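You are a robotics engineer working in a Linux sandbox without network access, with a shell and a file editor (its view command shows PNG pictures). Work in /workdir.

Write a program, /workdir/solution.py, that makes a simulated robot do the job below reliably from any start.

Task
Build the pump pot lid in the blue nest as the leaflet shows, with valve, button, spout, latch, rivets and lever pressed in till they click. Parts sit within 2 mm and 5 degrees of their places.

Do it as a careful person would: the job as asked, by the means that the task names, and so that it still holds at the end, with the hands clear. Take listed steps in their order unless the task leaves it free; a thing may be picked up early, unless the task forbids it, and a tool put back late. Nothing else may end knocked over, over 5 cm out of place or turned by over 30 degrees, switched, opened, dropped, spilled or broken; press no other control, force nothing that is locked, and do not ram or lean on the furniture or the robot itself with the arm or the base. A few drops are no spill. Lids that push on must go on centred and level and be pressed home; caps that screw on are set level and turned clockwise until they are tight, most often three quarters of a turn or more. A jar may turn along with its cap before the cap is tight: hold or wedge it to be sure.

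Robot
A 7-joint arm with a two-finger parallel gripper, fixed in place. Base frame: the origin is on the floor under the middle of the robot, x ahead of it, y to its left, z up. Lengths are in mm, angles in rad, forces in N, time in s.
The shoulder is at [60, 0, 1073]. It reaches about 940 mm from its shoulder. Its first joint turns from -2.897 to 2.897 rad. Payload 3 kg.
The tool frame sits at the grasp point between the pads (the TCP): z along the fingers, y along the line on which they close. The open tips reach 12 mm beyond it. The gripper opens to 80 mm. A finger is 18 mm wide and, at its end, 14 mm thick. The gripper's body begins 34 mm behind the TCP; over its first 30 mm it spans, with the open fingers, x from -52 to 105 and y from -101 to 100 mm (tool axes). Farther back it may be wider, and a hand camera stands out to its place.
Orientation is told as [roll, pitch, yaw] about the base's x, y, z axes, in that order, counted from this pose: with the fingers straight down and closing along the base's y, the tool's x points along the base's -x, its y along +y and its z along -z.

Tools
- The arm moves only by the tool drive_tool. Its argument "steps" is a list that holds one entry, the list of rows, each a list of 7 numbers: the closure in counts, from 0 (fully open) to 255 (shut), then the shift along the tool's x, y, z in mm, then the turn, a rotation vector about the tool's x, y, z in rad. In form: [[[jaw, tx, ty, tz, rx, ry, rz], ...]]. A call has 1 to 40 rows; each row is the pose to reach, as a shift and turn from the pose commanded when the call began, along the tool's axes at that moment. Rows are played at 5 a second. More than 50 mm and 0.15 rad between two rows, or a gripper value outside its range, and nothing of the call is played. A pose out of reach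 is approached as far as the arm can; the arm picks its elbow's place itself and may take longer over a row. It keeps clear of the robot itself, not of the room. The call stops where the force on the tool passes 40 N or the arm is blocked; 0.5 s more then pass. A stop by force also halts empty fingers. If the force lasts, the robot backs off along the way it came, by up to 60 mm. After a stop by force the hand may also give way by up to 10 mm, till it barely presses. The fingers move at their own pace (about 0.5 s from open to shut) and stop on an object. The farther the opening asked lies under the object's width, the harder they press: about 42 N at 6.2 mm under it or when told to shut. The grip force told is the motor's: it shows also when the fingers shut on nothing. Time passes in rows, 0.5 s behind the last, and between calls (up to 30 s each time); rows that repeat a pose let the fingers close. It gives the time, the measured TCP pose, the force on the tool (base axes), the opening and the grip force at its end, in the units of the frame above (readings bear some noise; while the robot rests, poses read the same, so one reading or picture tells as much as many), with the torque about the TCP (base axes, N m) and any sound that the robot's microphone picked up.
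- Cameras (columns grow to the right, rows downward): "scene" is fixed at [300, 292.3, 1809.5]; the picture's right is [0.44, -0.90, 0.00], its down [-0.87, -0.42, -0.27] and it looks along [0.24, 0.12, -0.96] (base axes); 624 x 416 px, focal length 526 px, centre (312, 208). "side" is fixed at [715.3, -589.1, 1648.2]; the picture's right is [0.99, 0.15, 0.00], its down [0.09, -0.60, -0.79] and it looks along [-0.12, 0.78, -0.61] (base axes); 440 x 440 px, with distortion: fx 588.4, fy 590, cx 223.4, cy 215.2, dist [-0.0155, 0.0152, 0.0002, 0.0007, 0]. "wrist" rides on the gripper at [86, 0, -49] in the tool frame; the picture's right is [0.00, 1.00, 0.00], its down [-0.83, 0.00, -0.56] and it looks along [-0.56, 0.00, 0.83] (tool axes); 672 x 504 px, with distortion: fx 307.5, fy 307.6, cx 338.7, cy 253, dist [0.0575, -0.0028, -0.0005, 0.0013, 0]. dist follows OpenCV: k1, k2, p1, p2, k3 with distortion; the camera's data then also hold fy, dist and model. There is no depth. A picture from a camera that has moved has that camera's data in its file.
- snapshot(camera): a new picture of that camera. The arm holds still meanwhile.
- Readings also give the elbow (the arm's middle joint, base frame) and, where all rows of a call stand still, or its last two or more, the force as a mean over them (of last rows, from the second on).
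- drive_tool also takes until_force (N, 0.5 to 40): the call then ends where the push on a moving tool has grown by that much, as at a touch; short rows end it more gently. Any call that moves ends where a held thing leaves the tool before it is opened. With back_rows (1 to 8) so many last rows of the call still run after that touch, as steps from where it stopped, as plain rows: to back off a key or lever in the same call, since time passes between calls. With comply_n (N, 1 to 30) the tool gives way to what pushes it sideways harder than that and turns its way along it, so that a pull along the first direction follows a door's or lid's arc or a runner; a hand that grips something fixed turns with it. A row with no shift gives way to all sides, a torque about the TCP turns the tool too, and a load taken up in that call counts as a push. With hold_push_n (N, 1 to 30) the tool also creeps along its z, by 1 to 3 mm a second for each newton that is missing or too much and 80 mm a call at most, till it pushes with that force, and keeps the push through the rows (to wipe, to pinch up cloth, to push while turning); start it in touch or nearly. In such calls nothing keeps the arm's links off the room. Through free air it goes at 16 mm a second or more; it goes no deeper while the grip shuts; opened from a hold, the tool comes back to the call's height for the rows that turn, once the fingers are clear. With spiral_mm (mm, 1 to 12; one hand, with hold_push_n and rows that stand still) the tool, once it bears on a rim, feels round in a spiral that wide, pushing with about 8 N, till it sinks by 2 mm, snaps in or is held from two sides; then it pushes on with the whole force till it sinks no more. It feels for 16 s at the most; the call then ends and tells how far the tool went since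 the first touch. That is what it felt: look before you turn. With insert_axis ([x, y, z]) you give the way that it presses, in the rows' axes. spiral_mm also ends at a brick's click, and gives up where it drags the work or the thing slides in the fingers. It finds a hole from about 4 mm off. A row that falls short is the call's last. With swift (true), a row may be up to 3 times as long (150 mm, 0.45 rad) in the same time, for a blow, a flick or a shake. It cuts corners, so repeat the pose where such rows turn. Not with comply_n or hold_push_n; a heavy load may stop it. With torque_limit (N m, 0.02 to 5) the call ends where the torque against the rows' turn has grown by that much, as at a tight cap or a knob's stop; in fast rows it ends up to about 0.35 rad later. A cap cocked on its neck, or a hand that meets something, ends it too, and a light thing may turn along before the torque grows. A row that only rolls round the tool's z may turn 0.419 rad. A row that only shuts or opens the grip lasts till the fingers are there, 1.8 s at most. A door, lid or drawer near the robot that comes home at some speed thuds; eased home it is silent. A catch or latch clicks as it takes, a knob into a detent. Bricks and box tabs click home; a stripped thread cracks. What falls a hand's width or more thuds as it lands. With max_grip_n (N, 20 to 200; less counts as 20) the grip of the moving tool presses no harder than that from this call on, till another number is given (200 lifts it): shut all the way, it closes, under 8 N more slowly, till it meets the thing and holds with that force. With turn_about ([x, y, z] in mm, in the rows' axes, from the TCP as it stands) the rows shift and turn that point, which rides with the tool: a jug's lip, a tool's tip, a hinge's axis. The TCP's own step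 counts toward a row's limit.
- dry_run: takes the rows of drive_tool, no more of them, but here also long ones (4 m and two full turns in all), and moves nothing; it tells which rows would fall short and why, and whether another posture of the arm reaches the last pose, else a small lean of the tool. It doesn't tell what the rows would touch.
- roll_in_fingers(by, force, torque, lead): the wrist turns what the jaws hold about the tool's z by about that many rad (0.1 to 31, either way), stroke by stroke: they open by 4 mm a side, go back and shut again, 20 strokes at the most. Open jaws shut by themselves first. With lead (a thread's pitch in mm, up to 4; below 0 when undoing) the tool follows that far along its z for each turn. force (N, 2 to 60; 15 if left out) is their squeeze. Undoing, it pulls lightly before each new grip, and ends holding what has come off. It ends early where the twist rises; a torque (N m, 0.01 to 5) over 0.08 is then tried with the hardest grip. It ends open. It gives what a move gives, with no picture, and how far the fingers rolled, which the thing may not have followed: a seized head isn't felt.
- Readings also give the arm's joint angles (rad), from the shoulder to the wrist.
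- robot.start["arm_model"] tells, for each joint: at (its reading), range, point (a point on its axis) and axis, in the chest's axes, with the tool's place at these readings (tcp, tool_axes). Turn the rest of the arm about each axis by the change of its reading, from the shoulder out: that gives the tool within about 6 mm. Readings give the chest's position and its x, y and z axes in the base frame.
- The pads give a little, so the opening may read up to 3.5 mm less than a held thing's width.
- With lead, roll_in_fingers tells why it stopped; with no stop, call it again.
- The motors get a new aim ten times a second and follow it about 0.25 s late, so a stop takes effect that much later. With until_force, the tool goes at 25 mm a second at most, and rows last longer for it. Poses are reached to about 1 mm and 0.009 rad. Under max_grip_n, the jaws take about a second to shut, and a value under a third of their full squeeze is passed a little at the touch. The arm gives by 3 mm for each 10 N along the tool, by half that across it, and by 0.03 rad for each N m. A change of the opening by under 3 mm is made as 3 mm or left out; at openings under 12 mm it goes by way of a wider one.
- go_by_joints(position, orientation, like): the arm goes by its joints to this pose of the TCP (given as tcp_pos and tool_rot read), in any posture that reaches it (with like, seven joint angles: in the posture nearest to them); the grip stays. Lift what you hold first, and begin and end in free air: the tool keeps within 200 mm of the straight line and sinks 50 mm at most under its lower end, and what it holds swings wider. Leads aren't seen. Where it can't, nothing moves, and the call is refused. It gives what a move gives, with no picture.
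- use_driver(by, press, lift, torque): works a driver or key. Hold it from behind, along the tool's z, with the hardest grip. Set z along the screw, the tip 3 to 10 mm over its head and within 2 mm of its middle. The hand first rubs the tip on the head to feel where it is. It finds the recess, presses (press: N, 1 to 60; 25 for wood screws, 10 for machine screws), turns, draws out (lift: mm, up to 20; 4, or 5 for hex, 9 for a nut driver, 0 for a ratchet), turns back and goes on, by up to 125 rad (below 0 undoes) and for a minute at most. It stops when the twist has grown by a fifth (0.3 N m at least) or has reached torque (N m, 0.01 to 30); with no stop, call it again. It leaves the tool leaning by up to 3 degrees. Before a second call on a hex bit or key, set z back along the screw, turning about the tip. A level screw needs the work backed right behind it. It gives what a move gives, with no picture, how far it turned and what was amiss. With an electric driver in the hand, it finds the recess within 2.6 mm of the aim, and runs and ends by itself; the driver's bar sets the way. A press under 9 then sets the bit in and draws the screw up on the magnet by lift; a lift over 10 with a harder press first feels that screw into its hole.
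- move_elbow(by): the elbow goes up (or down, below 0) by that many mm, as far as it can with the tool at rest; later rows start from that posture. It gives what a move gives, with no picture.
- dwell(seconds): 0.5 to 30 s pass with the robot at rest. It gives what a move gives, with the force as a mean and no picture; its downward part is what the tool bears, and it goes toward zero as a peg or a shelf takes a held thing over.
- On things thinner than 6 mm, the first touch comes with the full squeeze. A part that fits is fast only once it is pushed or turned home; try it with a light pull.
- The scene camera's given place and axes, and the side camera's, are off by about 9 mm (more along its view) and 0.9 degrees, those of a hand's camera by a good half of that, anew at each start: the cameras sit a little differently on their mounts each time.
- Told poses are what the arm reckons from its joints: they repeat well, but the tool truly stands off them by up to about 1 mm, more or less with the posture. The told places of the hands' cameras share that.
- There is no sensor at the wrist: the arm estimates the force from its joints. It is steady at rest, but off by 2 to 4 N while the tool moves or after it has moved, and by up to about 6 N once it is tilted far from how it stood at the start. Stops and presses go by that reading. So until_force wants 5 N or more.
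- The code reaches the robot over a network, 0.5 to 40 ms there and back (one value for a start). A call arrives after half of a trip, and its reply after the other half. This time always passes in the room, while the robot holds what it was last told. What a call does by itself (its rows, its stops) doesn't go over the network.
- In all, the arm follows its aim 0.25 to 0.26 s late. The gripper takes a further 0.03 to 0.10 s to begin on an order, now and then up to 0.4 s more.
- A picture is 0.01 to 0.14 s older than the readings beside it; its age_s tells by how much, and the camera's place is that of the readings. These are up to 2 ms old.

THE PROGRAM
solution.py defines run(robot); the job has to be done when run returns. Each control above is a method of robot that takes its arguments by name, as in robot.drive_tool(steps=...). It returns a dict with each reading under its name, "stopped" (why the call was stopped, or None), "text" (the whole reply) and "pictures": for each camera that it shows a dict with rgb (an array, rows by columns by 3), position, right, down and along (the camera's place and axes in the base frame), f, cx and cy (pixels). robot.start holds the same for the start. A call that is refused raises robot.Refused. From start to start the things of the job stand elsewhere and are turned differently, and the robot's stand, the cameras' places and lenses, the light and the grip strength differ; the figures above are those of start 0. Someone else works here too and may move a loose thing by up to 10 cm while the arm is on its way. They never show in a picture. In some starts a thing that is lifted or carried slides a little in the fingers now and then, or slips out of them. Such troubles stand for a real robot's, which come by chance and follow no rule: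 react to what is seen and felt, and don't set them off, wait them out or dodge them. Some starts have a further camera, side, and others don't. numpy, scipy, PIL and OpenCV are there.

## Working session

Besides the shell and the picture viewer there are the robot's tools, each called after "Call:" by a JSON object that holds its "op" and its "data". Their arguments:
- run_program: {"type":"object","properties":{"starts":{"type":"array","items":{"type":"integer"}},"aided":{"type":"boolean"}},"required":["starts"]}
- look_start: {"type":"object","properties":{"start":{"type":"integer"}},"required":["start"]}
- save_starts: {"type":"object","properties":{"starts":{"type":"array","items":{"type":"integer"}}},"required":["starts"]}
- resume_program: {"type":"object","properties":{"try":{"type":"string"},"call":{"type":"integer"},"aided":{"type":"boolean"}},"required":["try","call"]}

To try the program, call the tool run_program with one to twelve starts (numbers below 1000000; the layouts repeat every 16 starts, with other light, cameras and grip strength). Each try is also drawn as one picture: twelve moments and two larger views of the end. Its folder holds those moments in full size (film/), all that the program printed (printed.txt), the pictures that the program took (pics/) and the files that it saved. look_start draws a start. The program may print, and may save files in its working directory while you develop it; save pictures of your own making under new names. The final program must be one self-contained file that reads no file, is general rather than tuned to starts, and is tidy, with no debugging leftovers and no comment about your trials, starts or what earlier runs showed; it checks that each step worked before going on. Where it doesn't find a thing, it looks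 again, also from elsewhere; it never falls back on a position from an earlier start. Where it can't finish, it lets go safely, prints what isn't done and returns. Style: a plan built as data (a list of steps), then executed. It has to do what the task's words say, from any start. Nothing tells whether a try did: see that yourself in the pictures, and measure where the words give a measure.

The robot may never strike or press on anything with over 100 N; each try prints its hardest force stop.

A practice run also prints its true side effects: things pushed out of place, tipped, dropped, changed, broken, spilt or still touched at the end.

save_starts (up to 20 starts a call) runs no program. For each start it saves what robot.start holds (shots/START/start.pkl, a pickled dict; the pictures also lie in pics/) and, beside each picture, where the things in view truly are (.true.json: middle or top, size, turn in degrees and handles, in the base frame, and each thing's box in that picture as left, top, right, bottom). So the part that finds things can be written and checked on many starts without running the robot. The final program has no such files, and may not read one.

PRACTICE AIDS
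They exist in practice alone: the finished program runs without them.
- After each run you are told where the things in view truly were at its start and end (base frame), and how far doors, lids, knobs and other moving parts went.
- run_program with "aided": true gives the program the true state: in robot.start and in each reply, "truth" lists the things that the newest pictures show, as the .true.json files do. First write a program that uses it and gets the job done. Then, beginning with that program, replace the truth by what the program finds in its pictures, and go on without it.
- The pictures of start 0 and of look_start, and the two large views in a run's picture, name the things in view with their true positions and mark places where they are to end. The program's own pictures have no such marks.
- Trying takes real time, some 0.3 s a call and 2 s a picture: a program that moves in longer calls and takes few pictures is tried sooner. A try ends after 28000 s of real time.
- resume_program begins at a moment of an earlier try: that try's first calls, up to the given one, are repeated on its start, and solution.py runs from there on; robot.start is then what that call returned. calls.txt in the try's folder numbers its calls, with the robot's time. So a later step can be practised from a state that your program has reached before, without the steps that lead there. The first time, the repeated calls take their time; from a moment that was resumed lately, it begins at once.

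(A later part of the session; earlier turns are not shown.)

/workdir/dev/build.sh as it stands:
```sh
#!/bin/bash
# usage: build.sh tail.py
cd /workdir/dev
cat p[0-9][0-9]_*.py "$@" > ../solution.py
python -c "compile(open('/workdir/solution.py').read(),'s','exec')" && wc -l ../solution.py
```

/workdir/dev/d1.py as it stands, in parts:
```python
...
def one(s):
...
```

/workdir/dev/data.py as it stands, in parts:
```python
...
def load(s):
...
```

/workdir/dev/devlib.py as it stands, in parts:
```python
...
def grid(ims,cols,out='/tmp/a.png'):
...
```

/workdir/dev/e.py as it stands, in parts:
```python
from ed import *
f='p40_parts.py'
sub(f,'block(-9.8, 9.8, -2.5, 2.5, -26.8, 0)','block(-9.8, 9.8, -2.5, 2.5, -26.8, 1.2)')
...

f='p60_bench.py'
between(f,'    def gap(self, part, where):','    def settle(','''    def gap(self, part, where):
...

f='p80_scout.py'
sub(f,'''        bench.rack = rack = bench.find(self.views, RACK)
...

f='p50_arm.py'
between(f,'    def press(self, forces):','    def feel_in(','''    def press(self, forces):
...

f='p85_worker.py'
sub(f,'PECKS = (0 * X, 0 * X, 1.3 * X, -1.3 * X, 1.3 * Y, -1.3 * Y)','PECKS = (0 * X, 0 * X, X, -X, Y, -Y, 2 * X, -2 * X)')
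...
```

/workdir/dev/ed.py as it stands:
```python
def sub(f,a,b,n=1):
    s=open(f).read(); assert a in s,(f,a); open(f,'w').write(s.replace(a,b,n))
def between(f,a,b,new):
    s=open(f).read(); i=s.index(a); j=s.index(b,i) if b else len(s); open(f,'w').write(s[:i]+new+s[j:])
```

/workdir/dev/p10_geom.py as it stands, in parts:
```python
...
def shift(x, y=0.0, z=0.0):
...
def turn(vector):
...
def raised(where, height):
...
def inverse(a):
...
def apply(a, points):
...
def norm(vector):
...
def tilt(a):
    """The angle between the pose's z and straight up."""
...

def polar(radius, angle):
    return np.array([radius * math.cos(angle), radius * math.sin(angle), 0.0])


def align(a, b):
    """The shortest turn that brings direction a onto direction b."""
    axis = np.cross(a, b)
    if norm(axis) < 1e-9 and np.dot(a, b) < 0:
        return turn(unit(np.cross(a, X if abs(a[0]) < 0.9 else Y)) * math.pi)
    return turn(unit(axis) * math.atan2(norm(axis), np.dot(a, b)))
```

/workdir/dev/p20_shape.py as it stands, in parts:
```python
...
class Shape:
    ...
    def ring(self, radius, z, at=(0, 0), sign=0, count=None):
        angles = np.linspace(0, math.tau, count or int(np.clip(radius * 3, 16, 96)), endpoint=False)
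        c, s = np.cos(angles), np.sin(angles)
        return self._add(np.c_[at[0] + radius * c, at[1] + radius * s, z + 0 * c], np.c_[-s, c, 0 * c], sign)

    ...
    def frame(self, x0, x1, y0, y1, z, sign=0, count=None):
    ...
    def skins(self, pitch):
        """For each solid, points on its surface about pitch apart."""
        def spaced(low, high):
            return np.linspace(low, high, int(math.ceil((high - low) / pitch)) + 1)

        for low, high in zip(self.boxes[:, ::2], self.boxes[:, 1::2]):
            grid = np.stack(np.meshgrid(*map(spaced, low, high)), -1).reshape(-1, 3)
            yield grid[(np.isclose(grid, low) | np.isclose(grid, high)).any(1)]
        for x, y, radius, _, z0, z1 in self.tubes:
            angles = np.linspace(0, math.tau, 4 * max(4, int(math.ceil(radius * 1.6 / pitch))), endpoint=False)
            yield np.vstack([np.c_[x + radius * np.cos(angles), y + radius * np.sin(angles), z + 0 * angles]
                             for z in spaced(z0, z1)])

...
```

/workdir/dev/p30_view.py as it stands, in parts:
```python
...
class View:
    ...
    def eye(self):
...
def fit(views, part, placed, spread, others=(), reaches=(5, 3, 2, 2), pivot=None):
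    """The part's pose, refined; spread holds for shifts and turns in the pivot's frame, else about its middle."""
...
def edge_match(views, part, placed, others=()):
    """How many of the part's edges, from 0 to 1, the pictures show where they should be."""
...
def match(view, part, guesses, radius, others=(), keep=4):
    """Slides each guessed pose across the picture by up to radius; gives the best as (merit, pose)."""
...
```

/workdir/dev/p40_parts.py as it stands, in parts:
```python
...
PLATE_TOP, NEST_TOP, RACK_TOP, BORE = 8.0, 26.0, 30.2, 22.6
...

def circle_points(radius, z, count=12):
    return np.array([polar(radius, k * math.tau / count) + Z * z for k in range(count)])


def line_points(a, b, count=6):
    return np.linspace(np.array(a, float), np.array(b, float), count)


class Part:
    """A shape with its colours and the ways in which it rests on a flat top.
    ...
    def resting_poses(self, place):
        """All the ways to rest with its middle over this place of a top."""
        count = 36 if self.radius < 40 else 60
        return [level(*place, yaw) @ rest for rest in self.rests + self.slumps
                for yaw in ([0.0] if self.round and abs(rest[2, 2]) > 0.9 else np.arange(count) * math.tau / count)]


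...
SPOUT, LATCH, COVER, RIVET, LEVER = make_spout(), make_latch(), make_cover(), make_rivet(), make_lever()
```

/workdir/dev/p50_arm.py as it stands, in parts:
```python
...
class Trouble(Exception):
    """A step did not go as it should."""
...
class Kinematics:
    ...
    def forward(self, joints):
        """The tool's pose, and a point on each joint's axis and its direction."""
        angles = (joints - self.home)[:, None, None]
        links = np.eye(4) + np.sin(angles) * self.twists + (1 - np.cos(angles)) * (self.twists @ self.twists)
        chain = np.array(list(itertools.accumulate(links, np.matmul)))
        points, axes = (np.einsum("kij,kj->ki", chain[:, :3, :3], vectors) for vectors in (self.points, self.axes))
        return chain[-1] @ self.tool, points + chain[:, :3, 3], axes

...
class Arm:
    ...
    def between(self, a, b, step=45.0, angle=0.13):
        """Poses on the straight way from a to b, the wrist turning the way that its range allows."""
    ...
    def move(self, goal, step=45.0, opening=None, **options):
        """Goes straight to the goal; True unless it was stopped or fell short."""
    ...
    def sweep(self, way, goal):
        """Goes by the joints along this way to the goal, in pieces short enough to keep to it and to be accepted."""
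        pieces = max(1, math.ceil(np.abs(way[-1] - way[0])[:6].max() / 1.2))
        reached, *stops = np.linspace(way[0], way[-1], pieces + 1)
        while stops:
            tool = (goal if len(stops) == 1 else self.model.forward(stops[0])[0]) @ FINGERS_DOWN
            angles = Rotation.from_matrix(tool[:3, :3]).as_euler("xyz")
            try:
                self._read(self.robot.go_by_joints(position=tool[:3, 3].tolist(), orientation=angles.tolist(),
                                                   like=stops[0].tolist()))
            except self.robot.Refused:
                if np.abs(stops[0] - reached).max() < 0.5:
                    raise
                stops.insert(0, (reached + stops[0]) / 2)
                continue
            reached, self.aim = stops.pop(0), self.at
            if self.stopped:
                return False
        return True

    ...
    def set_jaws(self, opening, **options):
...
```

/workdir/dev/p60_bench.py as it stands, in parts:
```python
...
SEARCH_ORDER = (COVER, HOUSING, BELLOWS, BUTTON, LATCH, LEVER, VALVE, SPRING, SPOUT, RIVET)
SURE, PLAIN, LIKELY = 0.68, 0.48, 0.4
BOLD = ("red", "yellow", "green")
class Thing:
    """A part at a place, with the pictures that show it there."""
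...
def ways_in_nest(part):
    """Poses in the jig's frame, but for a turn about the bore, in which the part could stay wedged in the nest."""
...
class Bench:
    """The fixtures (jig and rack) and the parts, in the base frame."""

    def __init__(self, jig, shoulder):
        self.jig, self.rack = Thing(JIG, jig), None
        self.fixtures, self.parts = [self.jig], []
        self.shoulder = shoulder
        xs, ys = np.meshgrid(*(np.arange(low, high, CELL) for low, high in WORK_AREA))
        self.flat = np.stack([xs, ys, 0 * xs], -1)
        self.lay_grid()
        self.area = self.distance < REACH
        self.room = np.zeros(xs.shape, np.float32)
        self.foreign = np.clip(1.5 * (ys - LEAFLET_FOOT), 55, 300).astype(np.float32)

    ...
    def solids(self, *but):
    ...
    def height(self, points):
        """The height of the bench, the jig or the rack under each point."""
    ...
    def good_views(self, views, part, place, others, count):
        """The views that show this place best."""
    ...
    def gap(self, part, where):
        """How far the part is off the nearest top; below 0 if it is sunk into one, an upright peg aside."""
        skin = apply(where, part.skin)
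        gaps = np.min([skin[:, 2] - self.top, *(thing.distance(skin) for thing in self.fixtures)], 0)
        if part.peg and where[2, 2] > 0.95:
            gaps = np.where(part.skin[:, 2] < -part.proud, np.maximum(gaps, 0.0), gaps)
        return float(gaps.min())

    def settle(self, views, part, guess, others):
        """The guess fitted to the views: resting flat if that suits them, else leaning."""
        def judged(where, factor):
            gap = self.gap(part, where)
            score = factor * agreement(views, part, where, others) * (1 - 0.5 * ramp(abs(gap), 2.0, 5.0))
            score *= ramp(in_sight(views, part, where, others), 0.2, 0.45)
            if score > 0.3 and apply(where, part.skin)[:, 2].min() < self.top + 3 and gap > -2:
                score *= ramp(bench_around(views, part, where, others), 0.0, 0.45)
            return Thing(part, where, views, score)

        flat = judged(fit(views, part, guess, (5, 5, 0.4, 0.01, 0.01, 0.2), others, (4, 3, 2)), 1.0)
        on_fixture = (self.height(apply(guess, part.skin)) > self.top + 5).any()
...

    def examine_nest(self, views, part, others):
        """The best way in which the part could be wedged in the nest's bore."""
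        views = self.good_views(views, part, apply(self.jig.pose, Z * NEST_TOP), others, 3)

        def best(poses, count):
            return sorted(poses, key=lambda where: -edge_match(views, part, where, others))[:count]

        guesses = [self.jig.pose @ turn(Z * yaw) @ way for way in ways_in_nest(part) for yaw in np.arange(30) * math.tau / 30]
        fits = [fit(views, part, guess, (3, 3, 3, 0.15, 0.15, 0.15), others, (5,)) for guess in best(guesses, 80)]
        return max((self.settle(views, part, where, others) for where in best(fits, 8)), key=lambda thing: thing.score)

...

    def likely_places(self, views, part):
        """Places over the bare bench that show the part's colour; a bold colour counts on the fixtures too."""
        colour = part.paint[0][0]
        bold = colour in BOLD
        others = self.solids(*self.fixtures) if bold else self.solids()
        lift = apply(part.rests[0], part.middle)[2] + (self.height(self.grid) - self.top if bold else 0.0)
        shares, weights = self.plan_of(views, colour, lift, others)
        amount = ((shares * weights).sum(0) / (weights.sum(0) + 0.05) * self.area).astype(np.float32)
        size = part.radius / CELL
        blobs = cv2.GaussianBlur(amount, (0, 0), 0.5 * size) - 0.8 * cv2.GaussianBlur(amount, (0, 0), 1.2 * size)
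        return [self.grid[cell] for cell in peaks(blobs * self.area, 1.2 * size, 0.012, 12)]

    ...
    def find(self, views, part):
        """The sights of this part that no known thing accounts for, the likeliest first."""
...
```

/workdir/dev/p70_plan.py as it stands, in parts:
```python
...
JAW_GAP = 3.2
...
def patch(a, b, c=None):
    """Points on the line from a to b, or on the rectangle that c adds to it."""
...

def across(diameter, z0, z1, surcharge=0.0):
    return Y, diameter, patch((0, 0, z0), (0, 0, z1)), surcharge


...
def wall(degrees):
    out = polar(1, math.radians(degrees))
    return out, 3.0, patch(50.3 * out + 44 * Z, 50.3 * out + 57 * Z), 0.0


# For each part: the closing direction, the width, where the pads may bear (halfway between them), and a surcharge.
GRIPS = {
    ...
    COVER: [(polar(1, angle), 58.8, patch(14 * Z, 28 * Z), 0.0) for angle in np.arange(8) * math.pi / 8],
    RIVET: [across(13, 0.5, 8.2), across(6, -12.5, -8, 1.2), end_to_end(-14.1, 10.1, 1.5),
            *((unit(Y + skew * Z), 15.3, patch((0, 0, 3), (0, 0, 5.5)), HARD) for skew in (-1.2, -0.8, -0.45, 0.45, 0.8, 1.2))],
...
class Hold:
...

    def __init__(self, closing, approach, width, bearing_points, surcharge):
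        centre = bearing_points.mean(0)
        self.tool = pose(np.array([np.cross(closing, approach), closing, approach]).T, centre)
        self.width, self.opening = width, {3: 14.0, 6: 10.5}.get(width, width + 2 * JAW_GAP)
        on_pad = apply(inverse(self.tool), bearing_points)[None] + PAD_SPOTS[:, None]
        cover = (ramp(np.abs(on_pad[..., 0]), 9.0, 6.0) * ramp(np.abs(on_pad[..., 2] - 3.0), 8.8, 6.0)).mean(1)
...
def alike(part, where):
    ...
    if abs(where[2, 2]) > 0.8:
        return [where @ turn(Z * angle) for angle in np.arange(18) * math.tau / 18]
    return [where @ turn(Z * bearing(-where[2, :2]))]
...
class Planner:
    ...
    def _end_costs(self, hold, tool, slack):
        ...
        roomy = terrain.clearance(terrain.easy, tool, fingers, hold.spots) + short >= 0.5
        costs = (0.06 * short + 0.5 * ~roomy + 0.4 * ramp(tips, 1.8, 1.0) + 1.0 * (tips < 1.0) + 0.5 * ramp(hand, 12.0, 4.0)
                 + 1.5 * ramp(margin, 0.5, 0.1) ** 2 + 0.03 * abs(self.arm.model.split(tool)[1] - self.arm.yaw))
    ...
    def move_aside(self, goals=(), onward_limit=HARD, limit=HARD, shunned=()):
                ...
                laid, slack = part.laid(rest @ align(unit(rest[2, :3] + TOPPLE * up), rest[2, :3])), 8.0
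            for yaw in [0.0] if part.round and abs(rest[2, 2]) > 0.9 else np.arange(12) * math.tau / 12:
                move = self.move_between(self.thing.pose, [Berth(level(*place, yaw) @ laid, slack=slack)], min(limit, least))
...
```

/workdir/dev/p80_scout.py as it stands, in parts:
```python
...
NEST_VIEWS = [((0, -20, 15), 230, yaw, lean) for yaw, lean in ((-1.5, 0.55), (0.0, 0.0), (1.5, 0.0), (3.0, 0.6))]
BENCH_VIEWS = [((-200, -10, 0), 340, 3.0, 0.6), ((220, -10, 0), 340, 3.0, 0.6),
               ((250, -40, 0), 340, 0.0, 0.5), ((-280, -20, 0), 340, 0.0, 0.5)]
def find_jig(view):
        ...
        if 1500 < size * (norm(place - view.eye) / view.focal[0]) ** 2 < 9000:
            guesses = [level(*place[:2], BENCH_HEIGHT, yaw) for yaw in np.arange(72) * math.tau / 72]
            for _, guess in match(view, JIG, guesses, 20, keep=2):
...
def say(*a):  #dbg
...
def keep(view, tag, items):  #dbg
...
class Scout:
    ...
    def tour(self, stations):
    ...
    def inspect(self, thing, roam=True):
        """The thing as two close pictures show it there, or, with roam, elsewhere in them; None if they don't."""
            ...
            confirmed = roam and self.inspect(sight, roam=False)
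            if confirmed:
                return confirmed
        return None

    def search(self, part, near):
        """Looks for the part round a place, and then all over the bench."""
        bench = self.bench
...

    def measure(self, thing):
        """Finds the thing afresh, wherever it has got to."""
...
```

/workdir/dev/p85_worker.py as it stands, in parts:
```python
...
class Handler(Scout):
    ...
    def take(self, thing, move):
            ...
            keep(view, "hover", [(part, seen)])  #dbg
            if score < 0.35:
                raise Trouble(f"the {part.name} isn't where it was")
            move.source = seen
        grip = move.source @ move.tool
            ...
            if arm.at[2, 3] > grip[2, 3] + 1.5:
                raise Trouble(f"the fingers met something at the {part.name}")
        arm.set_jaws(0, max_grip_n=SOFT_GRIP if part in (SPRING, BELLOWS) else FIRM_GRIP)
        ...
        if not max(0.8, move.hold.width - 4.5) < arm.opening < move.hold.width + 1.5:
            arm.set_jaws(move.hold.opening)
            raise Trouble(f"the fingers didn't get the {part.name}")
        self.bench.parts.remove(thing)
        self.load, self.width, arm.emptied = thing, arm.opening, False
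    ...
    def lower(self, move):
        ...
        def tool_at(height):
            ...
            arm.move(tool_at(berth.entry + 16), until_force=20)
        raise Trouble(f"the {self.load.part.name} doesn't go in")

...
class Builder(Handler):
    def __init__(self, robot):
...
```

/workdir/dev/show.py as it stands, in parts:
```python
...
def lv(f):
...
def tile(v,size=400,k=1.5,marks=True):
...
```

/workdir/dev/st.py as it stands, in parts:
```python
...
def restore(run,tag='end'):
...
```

View /tmp/a.png

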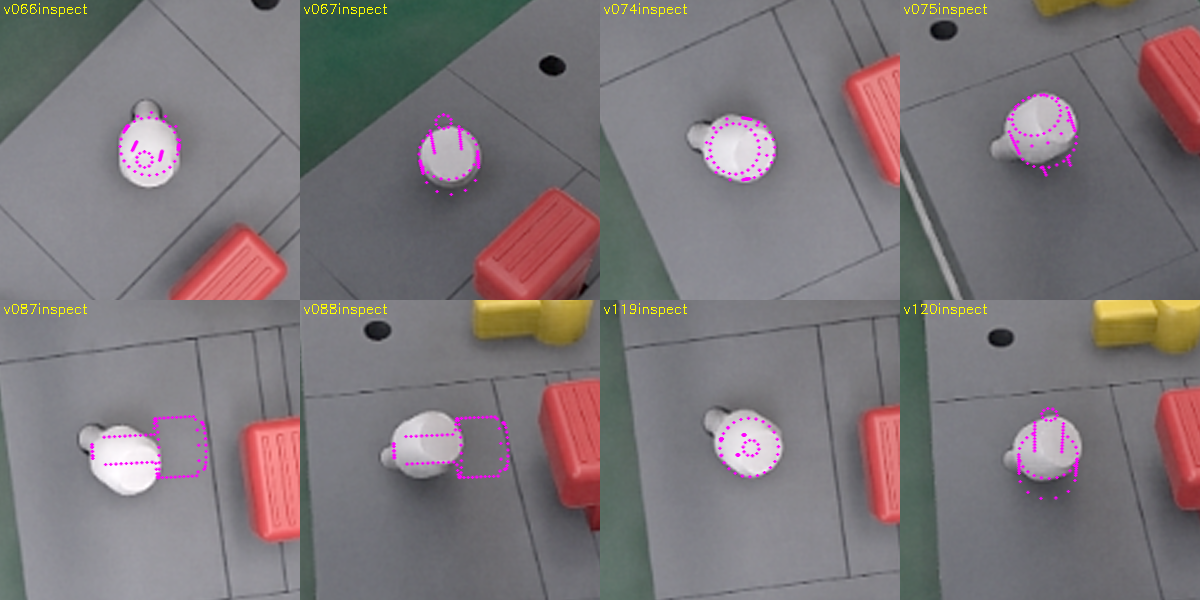

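```bash
cd /workdir/dev; export OMP_NUM_THREADS=1; cp -r /workdir/dev/p[0-9][0-9]_*.py bak/ ; python - <<'E'
from ed import *
f='p60_bench.py'
sub(f,'''        self.fixtures, self.parts = [self.jig], []
''','''        self.fixtures, self.parts = [self.jig], []
        self.mirages, self.mishaps = [], []
''')
sub(f,'''    """The fixtures (jig and rack) and the parts, in the base frame."""''','''    """The fixtures (jig and rack) and the parts, in the base frame.

    mirages are sights that a closer look didn't bear out; mishaps are poses of the tool at which something failed.
    """''')
sub(f,'if part.peg and where[2, 2] > 0.95:','if part.peg and where[2, 2] > 0.75 and apply(where, -Z * part.peg)[2] > self.top + 3:')
sub(f,'''            return Thing(part, where, views, score)

''','''            refuted = sum(other.part is part and norm(other.middle - apply(where, part.middle)) < 15 for other in self.mirages)
            return Thing(part, where, views, score * 0.85 ** min(refuted, 2))

''')
between(f,'''    def examine_nest(''','''    def likely_places(''','''    def examine_wedged(self, views, part, guesses, others):
        """The best of these many ways in which the part could be stuck, fitted freely."""
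        def best(poses, count):
            return sorted(poses, key=lambda where: -edge_match(views, part, where, others))[:count]

        fits = [fit(views, part, guess, (3, 3, 3, 0.15, 0.15, 0.15), others, (5,))
                for guess in best(guesses, min(80, len(guesses) // 4))]
        return max((self.settle(views, part, where, others) for where in best(fits, 2 + len(fits) // 12)),
                   key=lambda thing: thing.score)

    def examine_nest(self, views, part, others):
        """The best way in which the part could be wedged in the nest's bore."""
        views = self.good_views(views, part, apply(self.jig.pose, Z * NEST_TOP), others, 3)
        guesses = [self.jig.pose @ turn(Z * yaw) @ way for way in ways_in_nest(part) for yaw in angles(30)]
        return self.examine_wedged(views, part, guesses, others)

    def examine(self, views, part, place, radius, others):
        """The best way in which the part could lie, stand, lean or stick in a hole of the rack near this place."""
        floor = np.r_[place[:2], self.height(place)]
        views = self.good_views(views, part, floor + Z * apply(part.rests[0], part.middle)[2], others, 3)
        sockets = [self.rack.pose @ socket for socket in part.sockets if self.rack]
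        sockets = [socket for socket in sockets if norm((socket[:3, 3] - place)[:2]) < 25]
        guesses = [raised(socket, height) for socket in sockets for height in np.arange(0, part.peg - part.proud - 2, 4.5)]
        matches = match(views[0], part, part.resting_poses(floor), radius, others, 4) if views else []
        guesses += [guess for merit, guess in matches if merit > max(0.1, 0.7 * matches[0][0])]
        found = [self.settle(views, part, guess, others) for guess in guesses]
        if sockets and len(views) > 1 and 0.15 < max(thing.score for thing in found) < SURE:
            jammed = [raised(socket, -part.proud) @ turn(polar(lean, yaw)) @ shift(0, 0, part.peg - 1.2 / lean)
                      for socket in sockets for lean in (0.2, 0.35, 0.5, 0.65) for yaw in angles(12)]
            found.append(self.examine_wedged(views, part, jammed, others))
        return max(found, key=lambda thing: thing.score, default=None)

''')
sub('p10_geom.py','''def polar(''','''def angles(count):
    return np.arange(count) * math.tau / count


def polar(''')
sub('p20_shape.py','''        angles = np.linspace(0, math.tau, count or int(np.clip(radius * 3, 16, 96)), endpoint=False)
        c, s = np.cos(angles), np.sin(angles)''','''        around = angles(count or int(np.clip(radius * 3, 16, 96)))
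        c, s = np.cos(around), np.sin(around)''')
sub('p20_shape.py','''            angles = np.linspace(0, math.tau, 4 * max(4, int(math.ceil(radius * 1.6 / pitch))), endpoint=False)
            yield np.vstack([np.c_[x + radius * np.cos(angles), y + radius * np.sin(angles), z + 0 * angles]
                             for z in spaced(z0, z1)])''','''            count = 4 * max(4, int(math.ceil(radius * 1.6 / pitch)))
            yield np.vstack([circle_points(radius, z, count) + (x, y, 0) for z in spaced(z0, z1)])''')
sub('p40_parts.py','''def circle_points(radius, z, count=12):
    return np.array([polar(radius, k * math.tau / count) + Z * z for k in range(count)])


def line_points(a, b, count=6):
    return np.linspace(np.array(a, float), np.array(b, float), count)


''','')
sub('p10_geom.py','''def align(''','''def circle_points(radius, z, count=12):
    return np.c_[radius * np.cos(angles(count)), radius * np.sin(angles(count)), np.full(count, z)]


def line_points(a, b, count=6):
    return np.linspace(np.array(a, float), np.array(b, float), count)


def align(''')
sub('p40_parts.py','np.arange(count) * math.tau / count','angles(count)')
sub('p70_plan.py','np.arange(18) * math.tau / 18','angles(18)')
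sub('p70_plan.py','np.arange(12) * math.tau / 12','angles(12)')
sub('p80_scout.py','np.arange(72) * math.tau / 72','angles(72)')
sub('p50_arm.py','''        angles = (joints - self.home)[:, None, None]
        links = np.eye(4) + np.sin(angles) * self.twists + (1 - np.cos(angles)) * (self.twists @ self.twists)''','''        turns = (joints - self.home)[:, None, None]
        links = np.eye(4) + np.sin(turns) * self.twists + (1 - np.cos(turns)) * (self.twists @ self.twists)''')
sub('p50_arm.py','''            angles = Rotation.from_matrix(tool[:3, :3]).as_euler("xyz")''','''            euler = Rotation.from_matrix(tool[:3, :3]).as_euler("xyz")''')
sub('p50_arm.py','orientation=angles.tolist()','orientation=euler.tolist()')
E
grep -n "angles" p[0-9][0-9]_*.py | cut -c1-140; ./build.sh; cat > /tmp/v.py <<'E'
import sys,time; sys.path.insert(0,'/workdir/dev')
from st import *
w,b=restore('020_start28','survey')
b.parts=[t for t in b.parts if t.part is not RIVET and t.part is not LATCH and t.part is not LEVER]
ts=[]
for n in (66,74,87,119):
    vs=[lv(glob.glob(f'/workdir/runs/020_start28/v{k:03d}*.pkl')[0]) for k in (n,n+1)]
    t0=time.time(); t=b.examine(vs,RIVET,apply(vs[0].items[0][1],RIVET.middle),12,b.solids())
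    print(n,t.score,tilt(t.pose),b.gap(RIVET,t.pose),t.middle,time.time()-t0)
    for v in vs: v.items=[(RIVET,t.pose)]; ts.append(tile(v,260,2))
grid(ts,4)
E
python /tmp/v.py
```

```text
p10_geom.py:87:def angles(count):
p10_geom.py:96:    return np.c_[radius * np.cos(angles(count)), radius * np.sin(angles(count)), np.full(count, z)]
p20_shape.py:35:        around = angles(count or int(np.clip(radius * 3, 16, 96)))
p40_parts.py:50:                for yaw in ([0.0] if self.round and abs(rest[2, 2]) > 0.9 else angles(count))]
p50_arm.py:14:KNOWN = ("t", "tcp_pos", "tool_rot", "wrist_force", "wrist_torque", "gripper_width", "gripper_force", "joint angles", "elbow",
p50_arm.py:85:        """The posture next to these joint angles that reaches the pose without a swing of the elbow.
p50_arm.py:132:        self.force, self.joints = np.array(reply["wrist_force"], float), np.array(reply["joint angles"], float)
p50_arm.py:140:        LOG.append((reply["t"], np.round(self.at[:3, 3], 1), reply["wrist_force"], self.opening, np.round(reply["joint angles
p50_arm.py:187:        """Joint angles, close together, from a to b in a posture like this one; none where the straight way will do."""
p60_bench.py:190:        guesses = [self.jig.pose @ turn(Z * yaw) @ way for way in ways_in_nest(part) for yaw in angles(30)]
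p60_bench.py:205:                      for socket in sockets for lean in (0.2, 0.35, 0.5, 0.65) for yaw in angles(12)]
p70_plan.py:89:        return [where @ turn(Z * angle) for angle in angles(18)]
p70_plan.py:239:            for yaw in [0.0] if part.round and abs(rest[2, 2]) > 0.9 else angles(12):
p80_scout.py:24:            guesses = [level(*place[:2], BENCH_HEIGHT, yaw) for yaw in angles(72)]
2162 ../solution.py
66 0.7567749863015166 0.6338818961286892 0.0 [632.05544355 266.18233077 786.14019167] 0.6081991195678711
74 0.835136411757002 0.6189100945388845 0.0 [632.15517915 266.27387965 785.97932922] 0.518671989440918
87 0.7696524841489114 0.6686138053116638 0.0 [631.67974105 266.12764021 786.39875821] 0.5406134128570557
119 0.7739292753514364 0.6170133949014512 0.0 [631.88008008 266.3697436  785.72063493] 0.5056977272033691
```

```bash
cd /workdir/dev; export OMP_NUM_THREADS=1; python - <<'E'
from ed import *
f='p80_scout.py'
sub(f,'''            if confirmed:
                return confirmed
        return None
''','''            if confirmed:
                return confirmed
        bench.mirages += [thing] * (not roam)
        return None
''')
between(f,'''        """Looks for the part round a place''','''    def measure(''','''        """Looks for the part round a place, and then all over the bench; a faint sight counts if there is no better."""
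        bench, found = self.bench, []
        around = [(apply(inverse(bench.jig.pose), near), 280, yaw, 0.45) for yaw in (0.0, 1.5)]
        for stations in (around, BENCH_VIEWS, NEST_VIEWS):
            views = self.tour(stations)
            for view in views: keep(view, "search", [])  #dbg
            for sight in bench.find(views, part)[:3]:
                say("search", part.name, sight.score)  #dbg
                found += filter(None, [self.inspect(sight, roam=False)])
                if found and found[-1].score > CLEAR:
                    return found[-1]
        if not found:
            raise Trouble(f"the {part.name} isn't to be found")
        return max(found, key=lambda thing: thing.score)

''')
sub('p60_bench.py','SURE, PLAIN, LIKELY = 0.68, 0.48, 0.4','SURE, CLEAR, PLAIN, LIKELY = 0.68, 0.58, 0.48, 0.4')
f='p85_worker.py'
sub(f,'''            if score < 0.35:
                raise Trouble(f"the {part.name} isn't where it was")''','''            if score < 0.35:
                self.bench.mirages.append(Thing(part, move.source))
                raise Trouble(f"the {part.name} isn't where it was")''')
sub(f,'''                raise Trouble(f"the fingers met''','''                self.bench.mishaps.append(grip)
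                raise Trouble(f"the fingers met''')
sub(f,'''            arm.set_jaws(move.hold.opening)
            raise Trouble(f"the fingers didn't''','''            arm.set_jaws(move.hold.opening)
            self.bench.mishaps.append(grip)
            raise Trouble(f"the fingers didn't''')
sub(f,'''        raise Trouble(f"the {self.load.part.name} doesn't go in")''','''        self.bench.mishaps.append(tool_at(move.short))
        raise Trouble(f"the {self.load.part.name} doesn't go in")''')
f='p70_plan.py'
sub(f,'''        costs = (0.06 * short''','''        failures = sum(norm(tool[:3, 3] - other[:3, 3]) < 15 and tool[:3, 2] @ other[:3, 2] > 0.97
                       and abs(tool[:3, 1] @ other[:3, 1]) > 0.94 for other in self.bench.mishaps)
        costs = (0.8 * failures + 0.06 * short''')
between(f,'''        self.width, self.opening = width''','''        on_pad =''','''        self.width, self.opening = width, width + 2 * gap
''')
sub(f,'def __init__(self, closing, approach, width, bearing_points, surcharge):','def __init__(self, closing, approach, width, bearing_points, surcharge, gap=JAW_GAP):')
sub(f,'''def across(diameter, z0, z1, surcharge=0.0):
    return Y, diameter, patch((0, 0, z0), (0, 0, z1)), surcharge
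''','''def across(diameter, z0, z1, surcharge=0.0, gap=JAW_GAP):
    return Y, diameter, patch((0, 0, z0), (0, 0, z1)), surcharge, gap
''')
sub(f,'50.3 * out + 57 * Z), 0.0','50.3 * out + 57 * Z), 0.0, 5.5')
sub(f,'across(6, -12.5, -8, 1.2)','across(6, -12.5, -8, 1.2, 2.25)')
sub(f,"# For each part: the closing direction, the width, where the pads may bear (halfway between them), and a surcharge.","# For each part: the closing direction, the width, where the pads may bear (halfway between them), a surcharge,\n# and the gap that the open fingers leave on either side if it isn't the usual one.")
E
./build.sh; cat d1.py | head -30; (time python d1.py) 2>&1 | tail -30
```

```text
2172 ../solution.py
from st import *
from multiprocessing import Pool
def one(s):
    t=time.time()
    if s.isdigit():
        s=int(s); vs,jig,rack=loadcal(s); views=[v for v in vs if v.tag in('cal','sur','rack')]
    else:
        w,b=restore(s,'survey'); views=w.views; jig=b.jig.pose; s=int(s.split('start')[1])%16
    b=Bench(jig,np.array([60,0,1073.])); b.chart(views); b.rack=r=b.find(views,RACK)[0]; b.fixtures.append(r); r.pose=level(*r.pose[:2,3],b.top,bearing(r.pose[:3,0])); txt=[]; tr=truths(s)
    for part in sorted([st.part for st in PLAN],key=SEARCH_ORDER.index):
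        th=(b.find(views,part)+[None])[0]
        if th is None: txt.append('MISSING '+part.name); continue
        b.parts.append(th); e=min(norm(c-th.middle) for p,c,_ in tr if p is part)
        txt.append(f'{part.name[:2]}{th.score*100:.0f}'+(f' E{e:.0f}' if e>3 else ''))
    b.chart(views)
    pickle.dump(([(th.part.name,th.pose) for th in b.parts],b.room,b.foreign),open(f'found{s}.pkl','wb'))
    return ' '.join(txt)+f' {time.time()-t:.0f}s',chart(b)
if __name__=='__main__':
    S=sys.argv[1:] or [str(k) for k in range(16)]
    R=Pool(2).map(one,S,1)
    for s,r in zip(S,R): print(s,r[0])
    grid([r[1] for r in R],4)
0 co83 ho75 be81 bu78 la80 le82 va70 sp65 sp74 ri87 ri87 ri86 21s
1 co66 ho62 be74 bu72 la78 le78 va71 sp85 sp71 ri81 ri78 ri75 14s
2 co86 ho78 be80 bu81 la71 E4 le86 va72 sp60 sp80 ri88 ri81 ri85 43s
3 co88 ho74 be84 bu75 la85 le77 va70 sp71 sp78 ri87 ri85 ri86 13s
4 co85 ho76 be87 bu65 la78 le80 va77 sp69 sp57 E3 ri86 ri80 ri74 67s
5 co73 ho64 be68 bu72 la80 E4 le79 va74 sp76 sp79 ri87 ri86 ri83 20s
6 co88 ho72 be74 bu65 la81 le80 va69 sp78 sp74 ri84 ri84 ri75 27s
7 co85 ho82 be81 bu79 la82 le79 va76 sp68 sp81 ri89 ri76 ri72 25s
8 co69 ho60 be70 bu54 la65 le77 va70 sp65 sp71 ri80 ri80 ri64 50s
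9 co88 ho81 be82 bu82 la79 le80 va76 sp75 sp74 ri85 ri87 ri86 13s
10 co80 ho66 be81 bu80 la82 le82 va77 sp77 sp79 ri88 ri83 ri77 15s
11 co86 ho69 be86 bu72 la79 le79 va71 sp80 sp76 ri85 ri83 ri85 12s
12 co58 ho78 be86 bu70 la79 le81 va79 sp67 sp75 ri85 ri83 ri82 23s
13 co71 ho69 be85 bu66 la75 le82 va76 sp66 sp70 ri82 ri78 ri84 84s
14 co81 ho75 be77 bu65 la74 le80 va77 sp66 sp78 ri87 ri85 ri64 49s
15 co87 ho80 be88 bu72 la83 le82 va71 sp73 sp78 ri85 ri83 ri78 18s

real	4m9.276s
user	8m5.133s
sys	0m3.836s
```

```bash
cd /workdir/dev; ./build.sh
```

```text
2172 ../solution.py
```

Call:
{"op": "run_program", "data": {"starts": [34,45,42,44,33,37,40,36,35,32], "aided": true}}

```text
start 34: the program ran to its end; ended at 1469 s after 689 calls; force stops 0; side effects: none; picture: runs/022_start34/film.png
truly, at the start (base frame, mm): black lid housing middle [377.0, 789.0, 779.0], turned 79.0 degrees; large steel spring middle [331.0, 533.0, 766.0], turned -112.0 degrees; white pump bellows middle [303.0, 635.0, 770.0], turned 33.0 degrees; blue lid cover middle [763.0, 395.0, 764.0], turned -29.0 degrees; green air valve middle [600.0, 352.0, 781.0], turned -45.0 degrees; grey pump button middle [684.0, 477.0, 764.0], turned 61.0 degrees; chrome spout middle [541.0, 435.0, 769.0], turned -75.0 degrees; red thumb latch middle [540.0, 528.0, 767.0], turned -166.0 degrees; white push rivet middle [776.0, 245.0, 756.0], turned -180.0 degrees; white push rivet middle [636.0, 381.0, 756.0], turned 6.0 degrees; white push rivet middle [357.0, 457.0, 756.0], turned 62.0 degrees; yellow lock lever middle [630.0, 320.0, 783.0], turned -45.0 degrees
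truly, at the end (base frame, mm): black lid housing middle [531.0, 519.0, 801.0], turned -47.0 degrees; large steel spring middle [331.0, 533.0, 766.0], turned -112.0 degrees; white pump bellows middle [303.0, 635.0, 770.0], turned 33.0 degrees; blue lid cover middle [763.0, 395.0, 764.0], turned -29.0 degrees; green air valve middle [600.0, 352.0, 781.0], turned -45.0 degrees; grey pump button middle [684.0, 477.0, 764.0], turned 61.0 degrees; chrome spout middle [688.0, 231.0, 774.0], turned -45.0 degrees; red thumb latch middle [541.0, 528.0, 764.0], turned -162.0 degrees; white push rivet middle [600.0, 295.0, 778.0], turned -70.0 degrees; white push rivet middle [571.0, 324.0, 778.0], turned 150.0 degrees; white push rivet middle [628.0, 267.0, 778.0], turned -127.0 degrees; yellow lock lever middle [630.0, 320.0, 783.0], turned -45.0 degrees; leaflet middle [779.0, 714.0, 883.0], turned -51.0 degrees
Trying again, as the housing doesn't go in.
Trying again, as the housing doesn't go in.
Trying again, as the housing doesn't go in.
Trying again, as the housing doesn't go in.
Trying again, as the housing doesn't go in.
Trying again, as the housing doesn't go in.
Trying again, as the housing doesn't go in.
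Trying again, as the housing doesn't go in.
Stopped, as the housing won't go in. Not done: housing, valve, spring, bellows, button, latch, spout, cover, rivet, rivet, rivet, lever.

start 45: the program ran to its end; ended at 1162 s after 789 calls; force stops 0; side effects: none; picture: runs/022_start45/film.png
truly, at the start (base frame, mm): black lid housing middle [765.0, 230.0, 779.0], turned -95.0 degrees; large steel spring middle [510.0, -26.0, 766.0], turned 106.0 degrees; white pump bellows middle [574.0, 218.0, 770.0], turned 155.0 degrees; blue lid cover middle [741.0, -84.0, 764.0], turned 149.0 degrees; green air valve middle [623.0, -75.0, 781.0], turned -90.0 degrees; grey pump button middle [823.0, 86.0, 764.0], turned 66.0 degrees; chrome spout middle [701.0, 89.0, 771.0], turned 82.0 degrees; red thumb latch middle [649.0, -303.0, 757.0], turned -7.0 degrees; white push rivet middle [551.0, -120.0, 756.0], turned 94.0 degrees; white push rivet middle [675.0, -249.0, 756.0], turned -10.0 degrees; white push rivet middle [838.0, -42.0, 756.0], turned 85.0 degrees; yellow lock lever middle [622.0, -119.0, 783.0], turned -90.0 degrees
truly, at the end (base frame, mm): black lid housing middle [692.0, 89.0, 791.0], turned -90.0 degrees; large steel spring middle [706.0, 89.0, 796.0], turned 105.0 degrees; white pump bellows middle [706.0, 90.0, 800.0], turned 143.0 degrees; blue lid cover middle [706.0, 89.0, 827.0], turned -89.0 degrees; green air valve middle [706.0, 89.0, 792.0], turned -71.0 degrees; grey pump button middle [706.0, 90.0, 828.0], turned 34.0 degrees; chrome spout middle [632.0, 89.0, 794.0], turned -91.0 degrees; red thumb latch middle [769.0, 90.0, 809.0], turned -90.0 degrees; white push rivet middle [669.0, 68.0, 822.0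], turned -5.0 degrees; white push rivet middle [742.0, 68.0, 822.0], turned -177.0 degrees; white push rivet middle [706.0, 131.0, 822.0], turned -153.0 degrees; yellow lock lever middle [699.0, 47.0, 827.0], turned -90.0 degrees; leaflet middle [999.0, 99.0, 883.0], turned -97.0 degrees
Trying again, as the rivet slipped out.
The lid is built.

start 42: the program ran to its end; ended at 1941 s after 1022 calls; force stops 1, the hardest at 40 N; side effects: pl rivet on the floor; picture: runs/022_start42/film.png
truly, at the start (base frame, mm): black lid housing middle [352.0, 730.0, 779.0], turned 44.0 degrees; large steel spring middle [144.0, 706.0, 766.0], turned -78.0 degrees; white pump bellows middle [311.0, 608.0, 770.0], turned -117.0 degrees; blue lid cover middle [597.0, 480.0, 764.0], turned -58.0 degrees; green air valve middle [564.0, 388.0, 781.0], turned -45.0 degrees; grey pump button middle [604.0, 630.0, 764.0], turned 144.0 degrees; chrome spout middle [714.0, 377.0, 761.0], turned -54.0 degrees; red thumb latch middle [672.0, 562.0, 757.0], turned -91.0 degrees; white push rivet middle [455.0, 624.0, 756.0], turned -1.0 degrees; white push rivet middle [449.0, 336.0, 756.0], turned -171.0 degrees; white push rivet middle [679.0, 622.0, 756.0], turned -174.0 degrees; yellow lock lever middle [594.0, 356.0, 783.0], turned -45.0 degrees
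truly, at the end (base frame, mm): black lid housing middle [496.0, 552.0, 791.0], turned -45.0 degrees; large steel spring middle [506.0, 562.0, 796.0], turned -107.0 degrees; white pump bellows middle [506.0, 562.0, 800.0], turned -123.0 degrees; blue lid cover middle [505.0, 562.0, 827.0], turned -44.0 degrees; green air valve middle [506.0, 562.0, 792.0], turned -26.0 degrees; grey pump button middle [506.0, 562.0, 828.0], turned 76.0 degrees; chrome spout middle [453.0, 510.0, 794.0], turned -45.0 degrees; red thumb latch middle [551.0, 606.0, 809.0], turned -45.0 degrees; white push rivet middle [108.0, 259.0, 6.0], turned -166.0 degrees; white push rivet middle [593.0, 303.0, 778.0], turned -117.0 degrees; white push rivet middle [536.0, 359.0, 778.0], turned 140.0 degrees; yellow lock lever middle [594.0, 356.0, 783.0], turned -45.0 degrees; leaflet middle [731.0, 784.0, 883.0], turned -42.0 degrees
Trying again, as the spout slipped out.
Trying again, as the rivet slipped out.
Trying again, as the rivet isn't where it was.
Stopped, as there is no way to take the rivet. Not done: rivet, rivet, rivet, lever.

start 44: the program ran to its end; ended at 1517 s after 1033 calls; force stops 0; side effects: none; picture: runs/022_start44/film.png
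truly, at the start (base frame, mm): black lid housing middle [485.0, 678.0, 779.0], turned 102.0 degrees; large steel spring middle [416.0, 461.0, 766.0], turned 70.0 degrees; white pump bellows middle [191.0, 650.0, 770.0], turned 174.0 degrees; blue lid cover middle [717.0, 484.0, 764.0], turned 66.0 degrees; green air valve middle [599.0, 352.0, 781.0], turned -45.0 degrees; grey pump button middle [316.0, 544.0, 764.0], turned -119.0 degrees; chrome spout middle [482.0, 335.0, 761.0], turned 112.0 degrees; red thumb latch middle [813.0, 337.0, 757.0], turned -60.0 degrees; white push rivet middle [501.0, 398.0, 756.0], turned -135.0 degrees; white push rivet middle [573.0, 429.0, 756.0], turned -78.0 degrees; white push rivet middle [631.0, 375.0, 756.0], turned -155.0 degrees; yellow lock lever middle [630.0, 320.0, 783.0], turned -45.0 degrees
truly, at the end (base frame, mm): black lid housing middle [531.0, 517.0, 791.0], turned -45.0 degrees; large steel spring middle [540.0, 527.0, 796.0], turned 106.0 degrees; white pump bellows middle [541.0, 527.0, 800.0], turned -171.0 degrees; blue lid cover middle [540.0, 527.0, 827.0], turned -45.0 degrees; green air valve middle [540.0, 527.0, 792.0], turned -1.0 degrees; grey pump button middle [541.0, 527.0, 828.0], turned -124.0 degrees; chrome spout middle [488.0, 475.0, 794.0], turned -45.0 degrees; red thumb latch middle [584.0, 572.0, 809.0], turned -45.0 degrees; white push rivet middle [529.0, 486.0, 822.0], turned -43.0 degrees; white push rivet middle [581.0, 538.0, 822.0], turned -137.0 degrees; white push rivet middle [510.0, 557.0, 822.0], turned -173.0 degrees; yellow lock lever middle [565.0, 492.0, 827.0], turned -44.0 degrees; leaflet middle [755.0, 745.0, 883.0], turned -46.0 degrees
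The lid is built.

start 33: the program ran to its end; ended at 1274 s after 806 calls; force stops 0; side effects: none; picture: runs/022_start33/film.png
truly, at the start (base frame, mm): black lid housing middle [279.0, 816.0, 779.0], turned -59.0 degrees; large steel spring middle [191.0, 631.0, 766.0], turned 67.0 degrees; white pump bellows middle [247.0, 589.0, 770.0], turned -42.0 degrees; blue lid cover middle [674.0, 504.0, 764.0], turned 137.0 degrees; green air valve middle [494.0, 458.0, 781.0], turned -45.0 degrees; grey pump button middle [507.0, 582.0, 764.0], turned -148.0 degrees; chrome spout middle [486.0, 303.0, 761.0], turned -91.0 degrees; red thumb latch middle [512.0, 330.0, 757.0], turned 50.0 degrees; white push rivet middle [611.0, 289.0, 756.0], turned -45.0 degrees; white push rivet middle [503.0, 501.0, 756.0], turned -103.0 degrees; white push rivet middle [532.0, 654.0, 756.0], turned -89.0 degrees; yellow lock lever middle [524.0, 426.0, 783.0], turned -45.0 degrees
truly, at the end (base frame, mm): black lid housing middle [426.0, 623.0, 791.0], turned -45.0 degrees; large steel spring middle [435.0, 633.0, 796.0], turned 60.0 degrees; white pump bellows middle [436.0, 631.0, 800.0], turned -43.0 degrees; blue lid cover middle [436.0, 632.0, 827.0], turned -45.0 degrees; green air valve middle [435.0, 632.0, 792.0], turned -42.0 degrees; grey pump button middle [436.0, 631.0, 828.0], turned -150.0 degrees; chrome spout middle [383.0, 581.0, 794.0], turned -45.0 degrees; red thumb latch middle [480.0, 676.0, 809.0], turned -45.0 degrees; white push rivet middle [406.0, 662.0, 822.0], turned 139.0 degrees; white push rivet middle [424.0, 592.0, 822.0], turned -176.0 degrees; white push rivet middle [476.0, 643.0, 822.0], turned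 -99.0 degrees; yellow lock lever middle [460.0, 597.0, 827.0], turned -45.0 degrees; leaflet middle [675.0, 854.0, 883.0], turned -53.0 degrees
Trying again, as the cover slipped out.
The lid is built.

start 37: the program ran to its end; ended at 1267 s after 860 calls; force stops 1, the hardest at 41 N; side effects: none; picture: runs/022_start37/film.png
truly, at the start (base frame, mm): black lid housing middle [313.0, 623.0, 779.0], turned 45.0 degrees; large steel spring middle [160.0, 668.0, 766.0], turned 106.0 degrees; white pump bellows middle [254.0, 766.0, 770.0], turned 103.0 degrees; blue lid cover middle [718.0, 382.0, 764.0], turned 114.0 degrees; green air valve middle [564.0, 317.0, 781.0], turned -45.0 degrees; grey pump button middle [468.0, 613.0, 764.0], turned 117.0 degrees; chrome spout middle [366.0, 420.0, 761.0], turned 133.0 degrees; red thumb latch middle [557.0, 174.0, 757.0], turned -64.0 degrees; white push rivet middle [632.0, 603.0, 756.0], turned -47.0 degrees; white push rivet middle [643.0, 114.0, 756.0], turned 63.0 degrees; white push rivet middle [746.0, 222.0, 756.0], turned 122.0 degrees; yellow lock lever middle [594.0, 285.0, 783.0], turned -45.0 degrees
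truly, at the end (base frame, mm): black lid housing middle [496.0, 483.0, 791.0], turned -45.0 degrees; large steel spring middle [506.0, 493.0, 796.0], turned 101.0 degrees; white pump bellows middle [506.0, 493.0, 800.0], turned 57.0 degrees; blue lid cover middle [505.0, 493.0, 827.0], turned -45.0 degrees; green air valve middle [506.0, 493.0, 792.0], turned -24.0 degrees; grey pump button middle [506.0, 493.0, 828.0], turned 11.0 degrees; chrome spout middle [454.0, 440.0, 794.0], turned -45.0 degrees; red thumb latch middle [550.0, 537.0, 809.0], turned -45.0 degrees; white push rivet middle [476.0, 522.0, 822.0], turned -127.0 degrees; white push rivet middle [495.0, 452.0, 822.0], turned -66.0 degrees; white push rivet middle [546.0, 504.0, 822.0], turned -10.0 degrees; yellow lock lever middle [530.0, 458.0, 827.0], turned -45.0 degrees; leaflet middle [752.0, 700.0, 883.0], turned -48.0 degrees
Trying again, as the latch slipped out.
Trying again, as the housing doesn't go in.
Trying again, as the rivet slipped out.
The lid is built.

start 40: the program ran to its end; ended at 1017 s after 711 calls; force stops 0; side effects: none; picture: runs/022_start40/film.png
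truly, at the start (base frame, mm): black lid housing middle [260.0, 722.0, 779.0], turned 114.0 degrees; large steel spring middle [246.0, 526.0, 766.0], turned -98.0 degrees; white pump bellows middle [148.0, 554.0, 770.0], turned 20.0 degrees; blue lid cover middle [578.0, 450.0, 764.0], turned 73.0 degrees; green air valve middle [458.0, 352.0, 781.0], turned -45.0 degrees; grey pump button middle [118.0, 654.0, 764.0], turned 77.0 degrees; chrome spout middle [273.0, 435.0, 761.0], turned 110.0 degrees; red thumb latch middle [424.0, 253.0, 757.0], turned 65.0 degrees; white push rivet middle [589.0, 179.0, 756.0], turned 53.0 degrees; white push rivet middle [324.0, 523.0, 764.0], turned 16.0 degrees; white push rivet middle [650.0, 260.0, 756.0], turned 53.0 degrees; yellow lock lever middle [488.0, 320.0, 783.0], turned -45.0 degrees; leaflet middle [616.0, 713.0, 883.0], turned -45.0 degrees
truly, at the end (base frame, mm): black lid housing middle [389.0, 518.0, 791.0], turned -45.0 degrees; large steel spring middle [398.0, 527.0, 796.0], turned -105.0 degrees; white pump bellows middle [399.0, 527.0, 800.0], turned 15.0 degrees; blue lid cover middle [398.0, 528.0, 827.0], turned -45.0 degrees; green air valve middle [398.0, 527.0, 792.0], turned -22.0 degrees; grey pump button middle [399.0, 527.0, 828.0], turned 74.0 degrees; chrome spout middle [347.0, 475.0, 794.0], turned -44.0 degrees; red thumb latch middle [443.0, 572.0, 809.0], turned -44.0 degrees; white push rivet middle [388.0, 487.0, 822.0], turned -122.0 degrees; white push rivet middle [369.0, 557.0, 822.0], turned 7.0 degrees; white push rivet middle [439.0, 539.0, 822.0], turned -170.0 degrees; yellow lock lever middle [423.0, 493.0, 827.0], turned -45.0 degrees; leaflet middle [616.0, 713.0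, 883.0], turned -45.0 degrees
The lid is built.

start 36: the program ran to its end; ended at 1130 s after 707 calls; force stops 0; side effects: none; picture: runs/022_start36/film.png
truly, at the start (base frame, mm): black lid housing middle [412.0, 657.0, 779.0], turned -43.0 degrees; large steel spring middle [181.0, 550.0, 766.0], turned -27.0 degrees; white pump bellows middle [297.0, 501.0, 770.0], turned -67.0 degrees; blue lid cover middle [686.0, 383.0, 764.0], turned 4.0 degrees; green air valve middle [529.0, 281.0, 781.0], turned -45.0 degrees; grey pump button middle [271.0, 592.0, 764.0], turned 134.0 degrees; chrome spout middle [352.0, 337.0, 761.0], turned 33.0 degrees; red thumb latch middle [619.0, 257.0, 757.0], turned 23.0 degrees; white push rivet middle [596.0, 539.0, 756.0], turned -1.0 degrees; white push rivet middle [405.0, 456.0, 764.0], turned -139.0 degrees; white push rivet middle [672.0, 190.0, 756.0], turned -38.0 degrees; yellow lock lever middle [559.0, 249.0, 783.0], turned -45.0 degrees
truly, at the end (base frame, mm): black lid housing middle [462.0, 447.0, 791.0], turned -45.0 degrees; large steel spring middle [471.0, 457.0, 796.0], turned -33.0 degrees; white pump bellows middle [471.0, 457.0, 800.0], turned -71.0 degrees; blue lid cover middle [472.0, 457.0, 827.0], turned -45.0 degrees; green air valve middle [471.0, 456.0, 792.0], turned -26.0 degrees; grey pump button middle [471.0, 457.0, 828.0], turned 153.0 degrees; chrome spout middle [419.0, 404.0, 794.0], turned -45.0 degrees; red thumb latch middle [516.0, 501.0, 809.0], turned -45.0 degrees; white push rivet middle [512.0, 467.0, 822.0], turned -148.0 degrees; white push rivet middle [441.0, 486.0, 822.0], turned -4.0 degrees; white push rivet middle [460.0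, 416.0, 822.0], turned -154.0 degrees; yellow lock lever middle [496.0, 422.0, 827.0], turned -44.0 degrees; leaflet middle [694.0, 694.0, 883.0], turned -49.0 degrees
Trying again, as the spout isn't where it was.
The lid is built.

start 35: the simulator could not run this start; take another

start 32: the simulator could not run this start; take another
```

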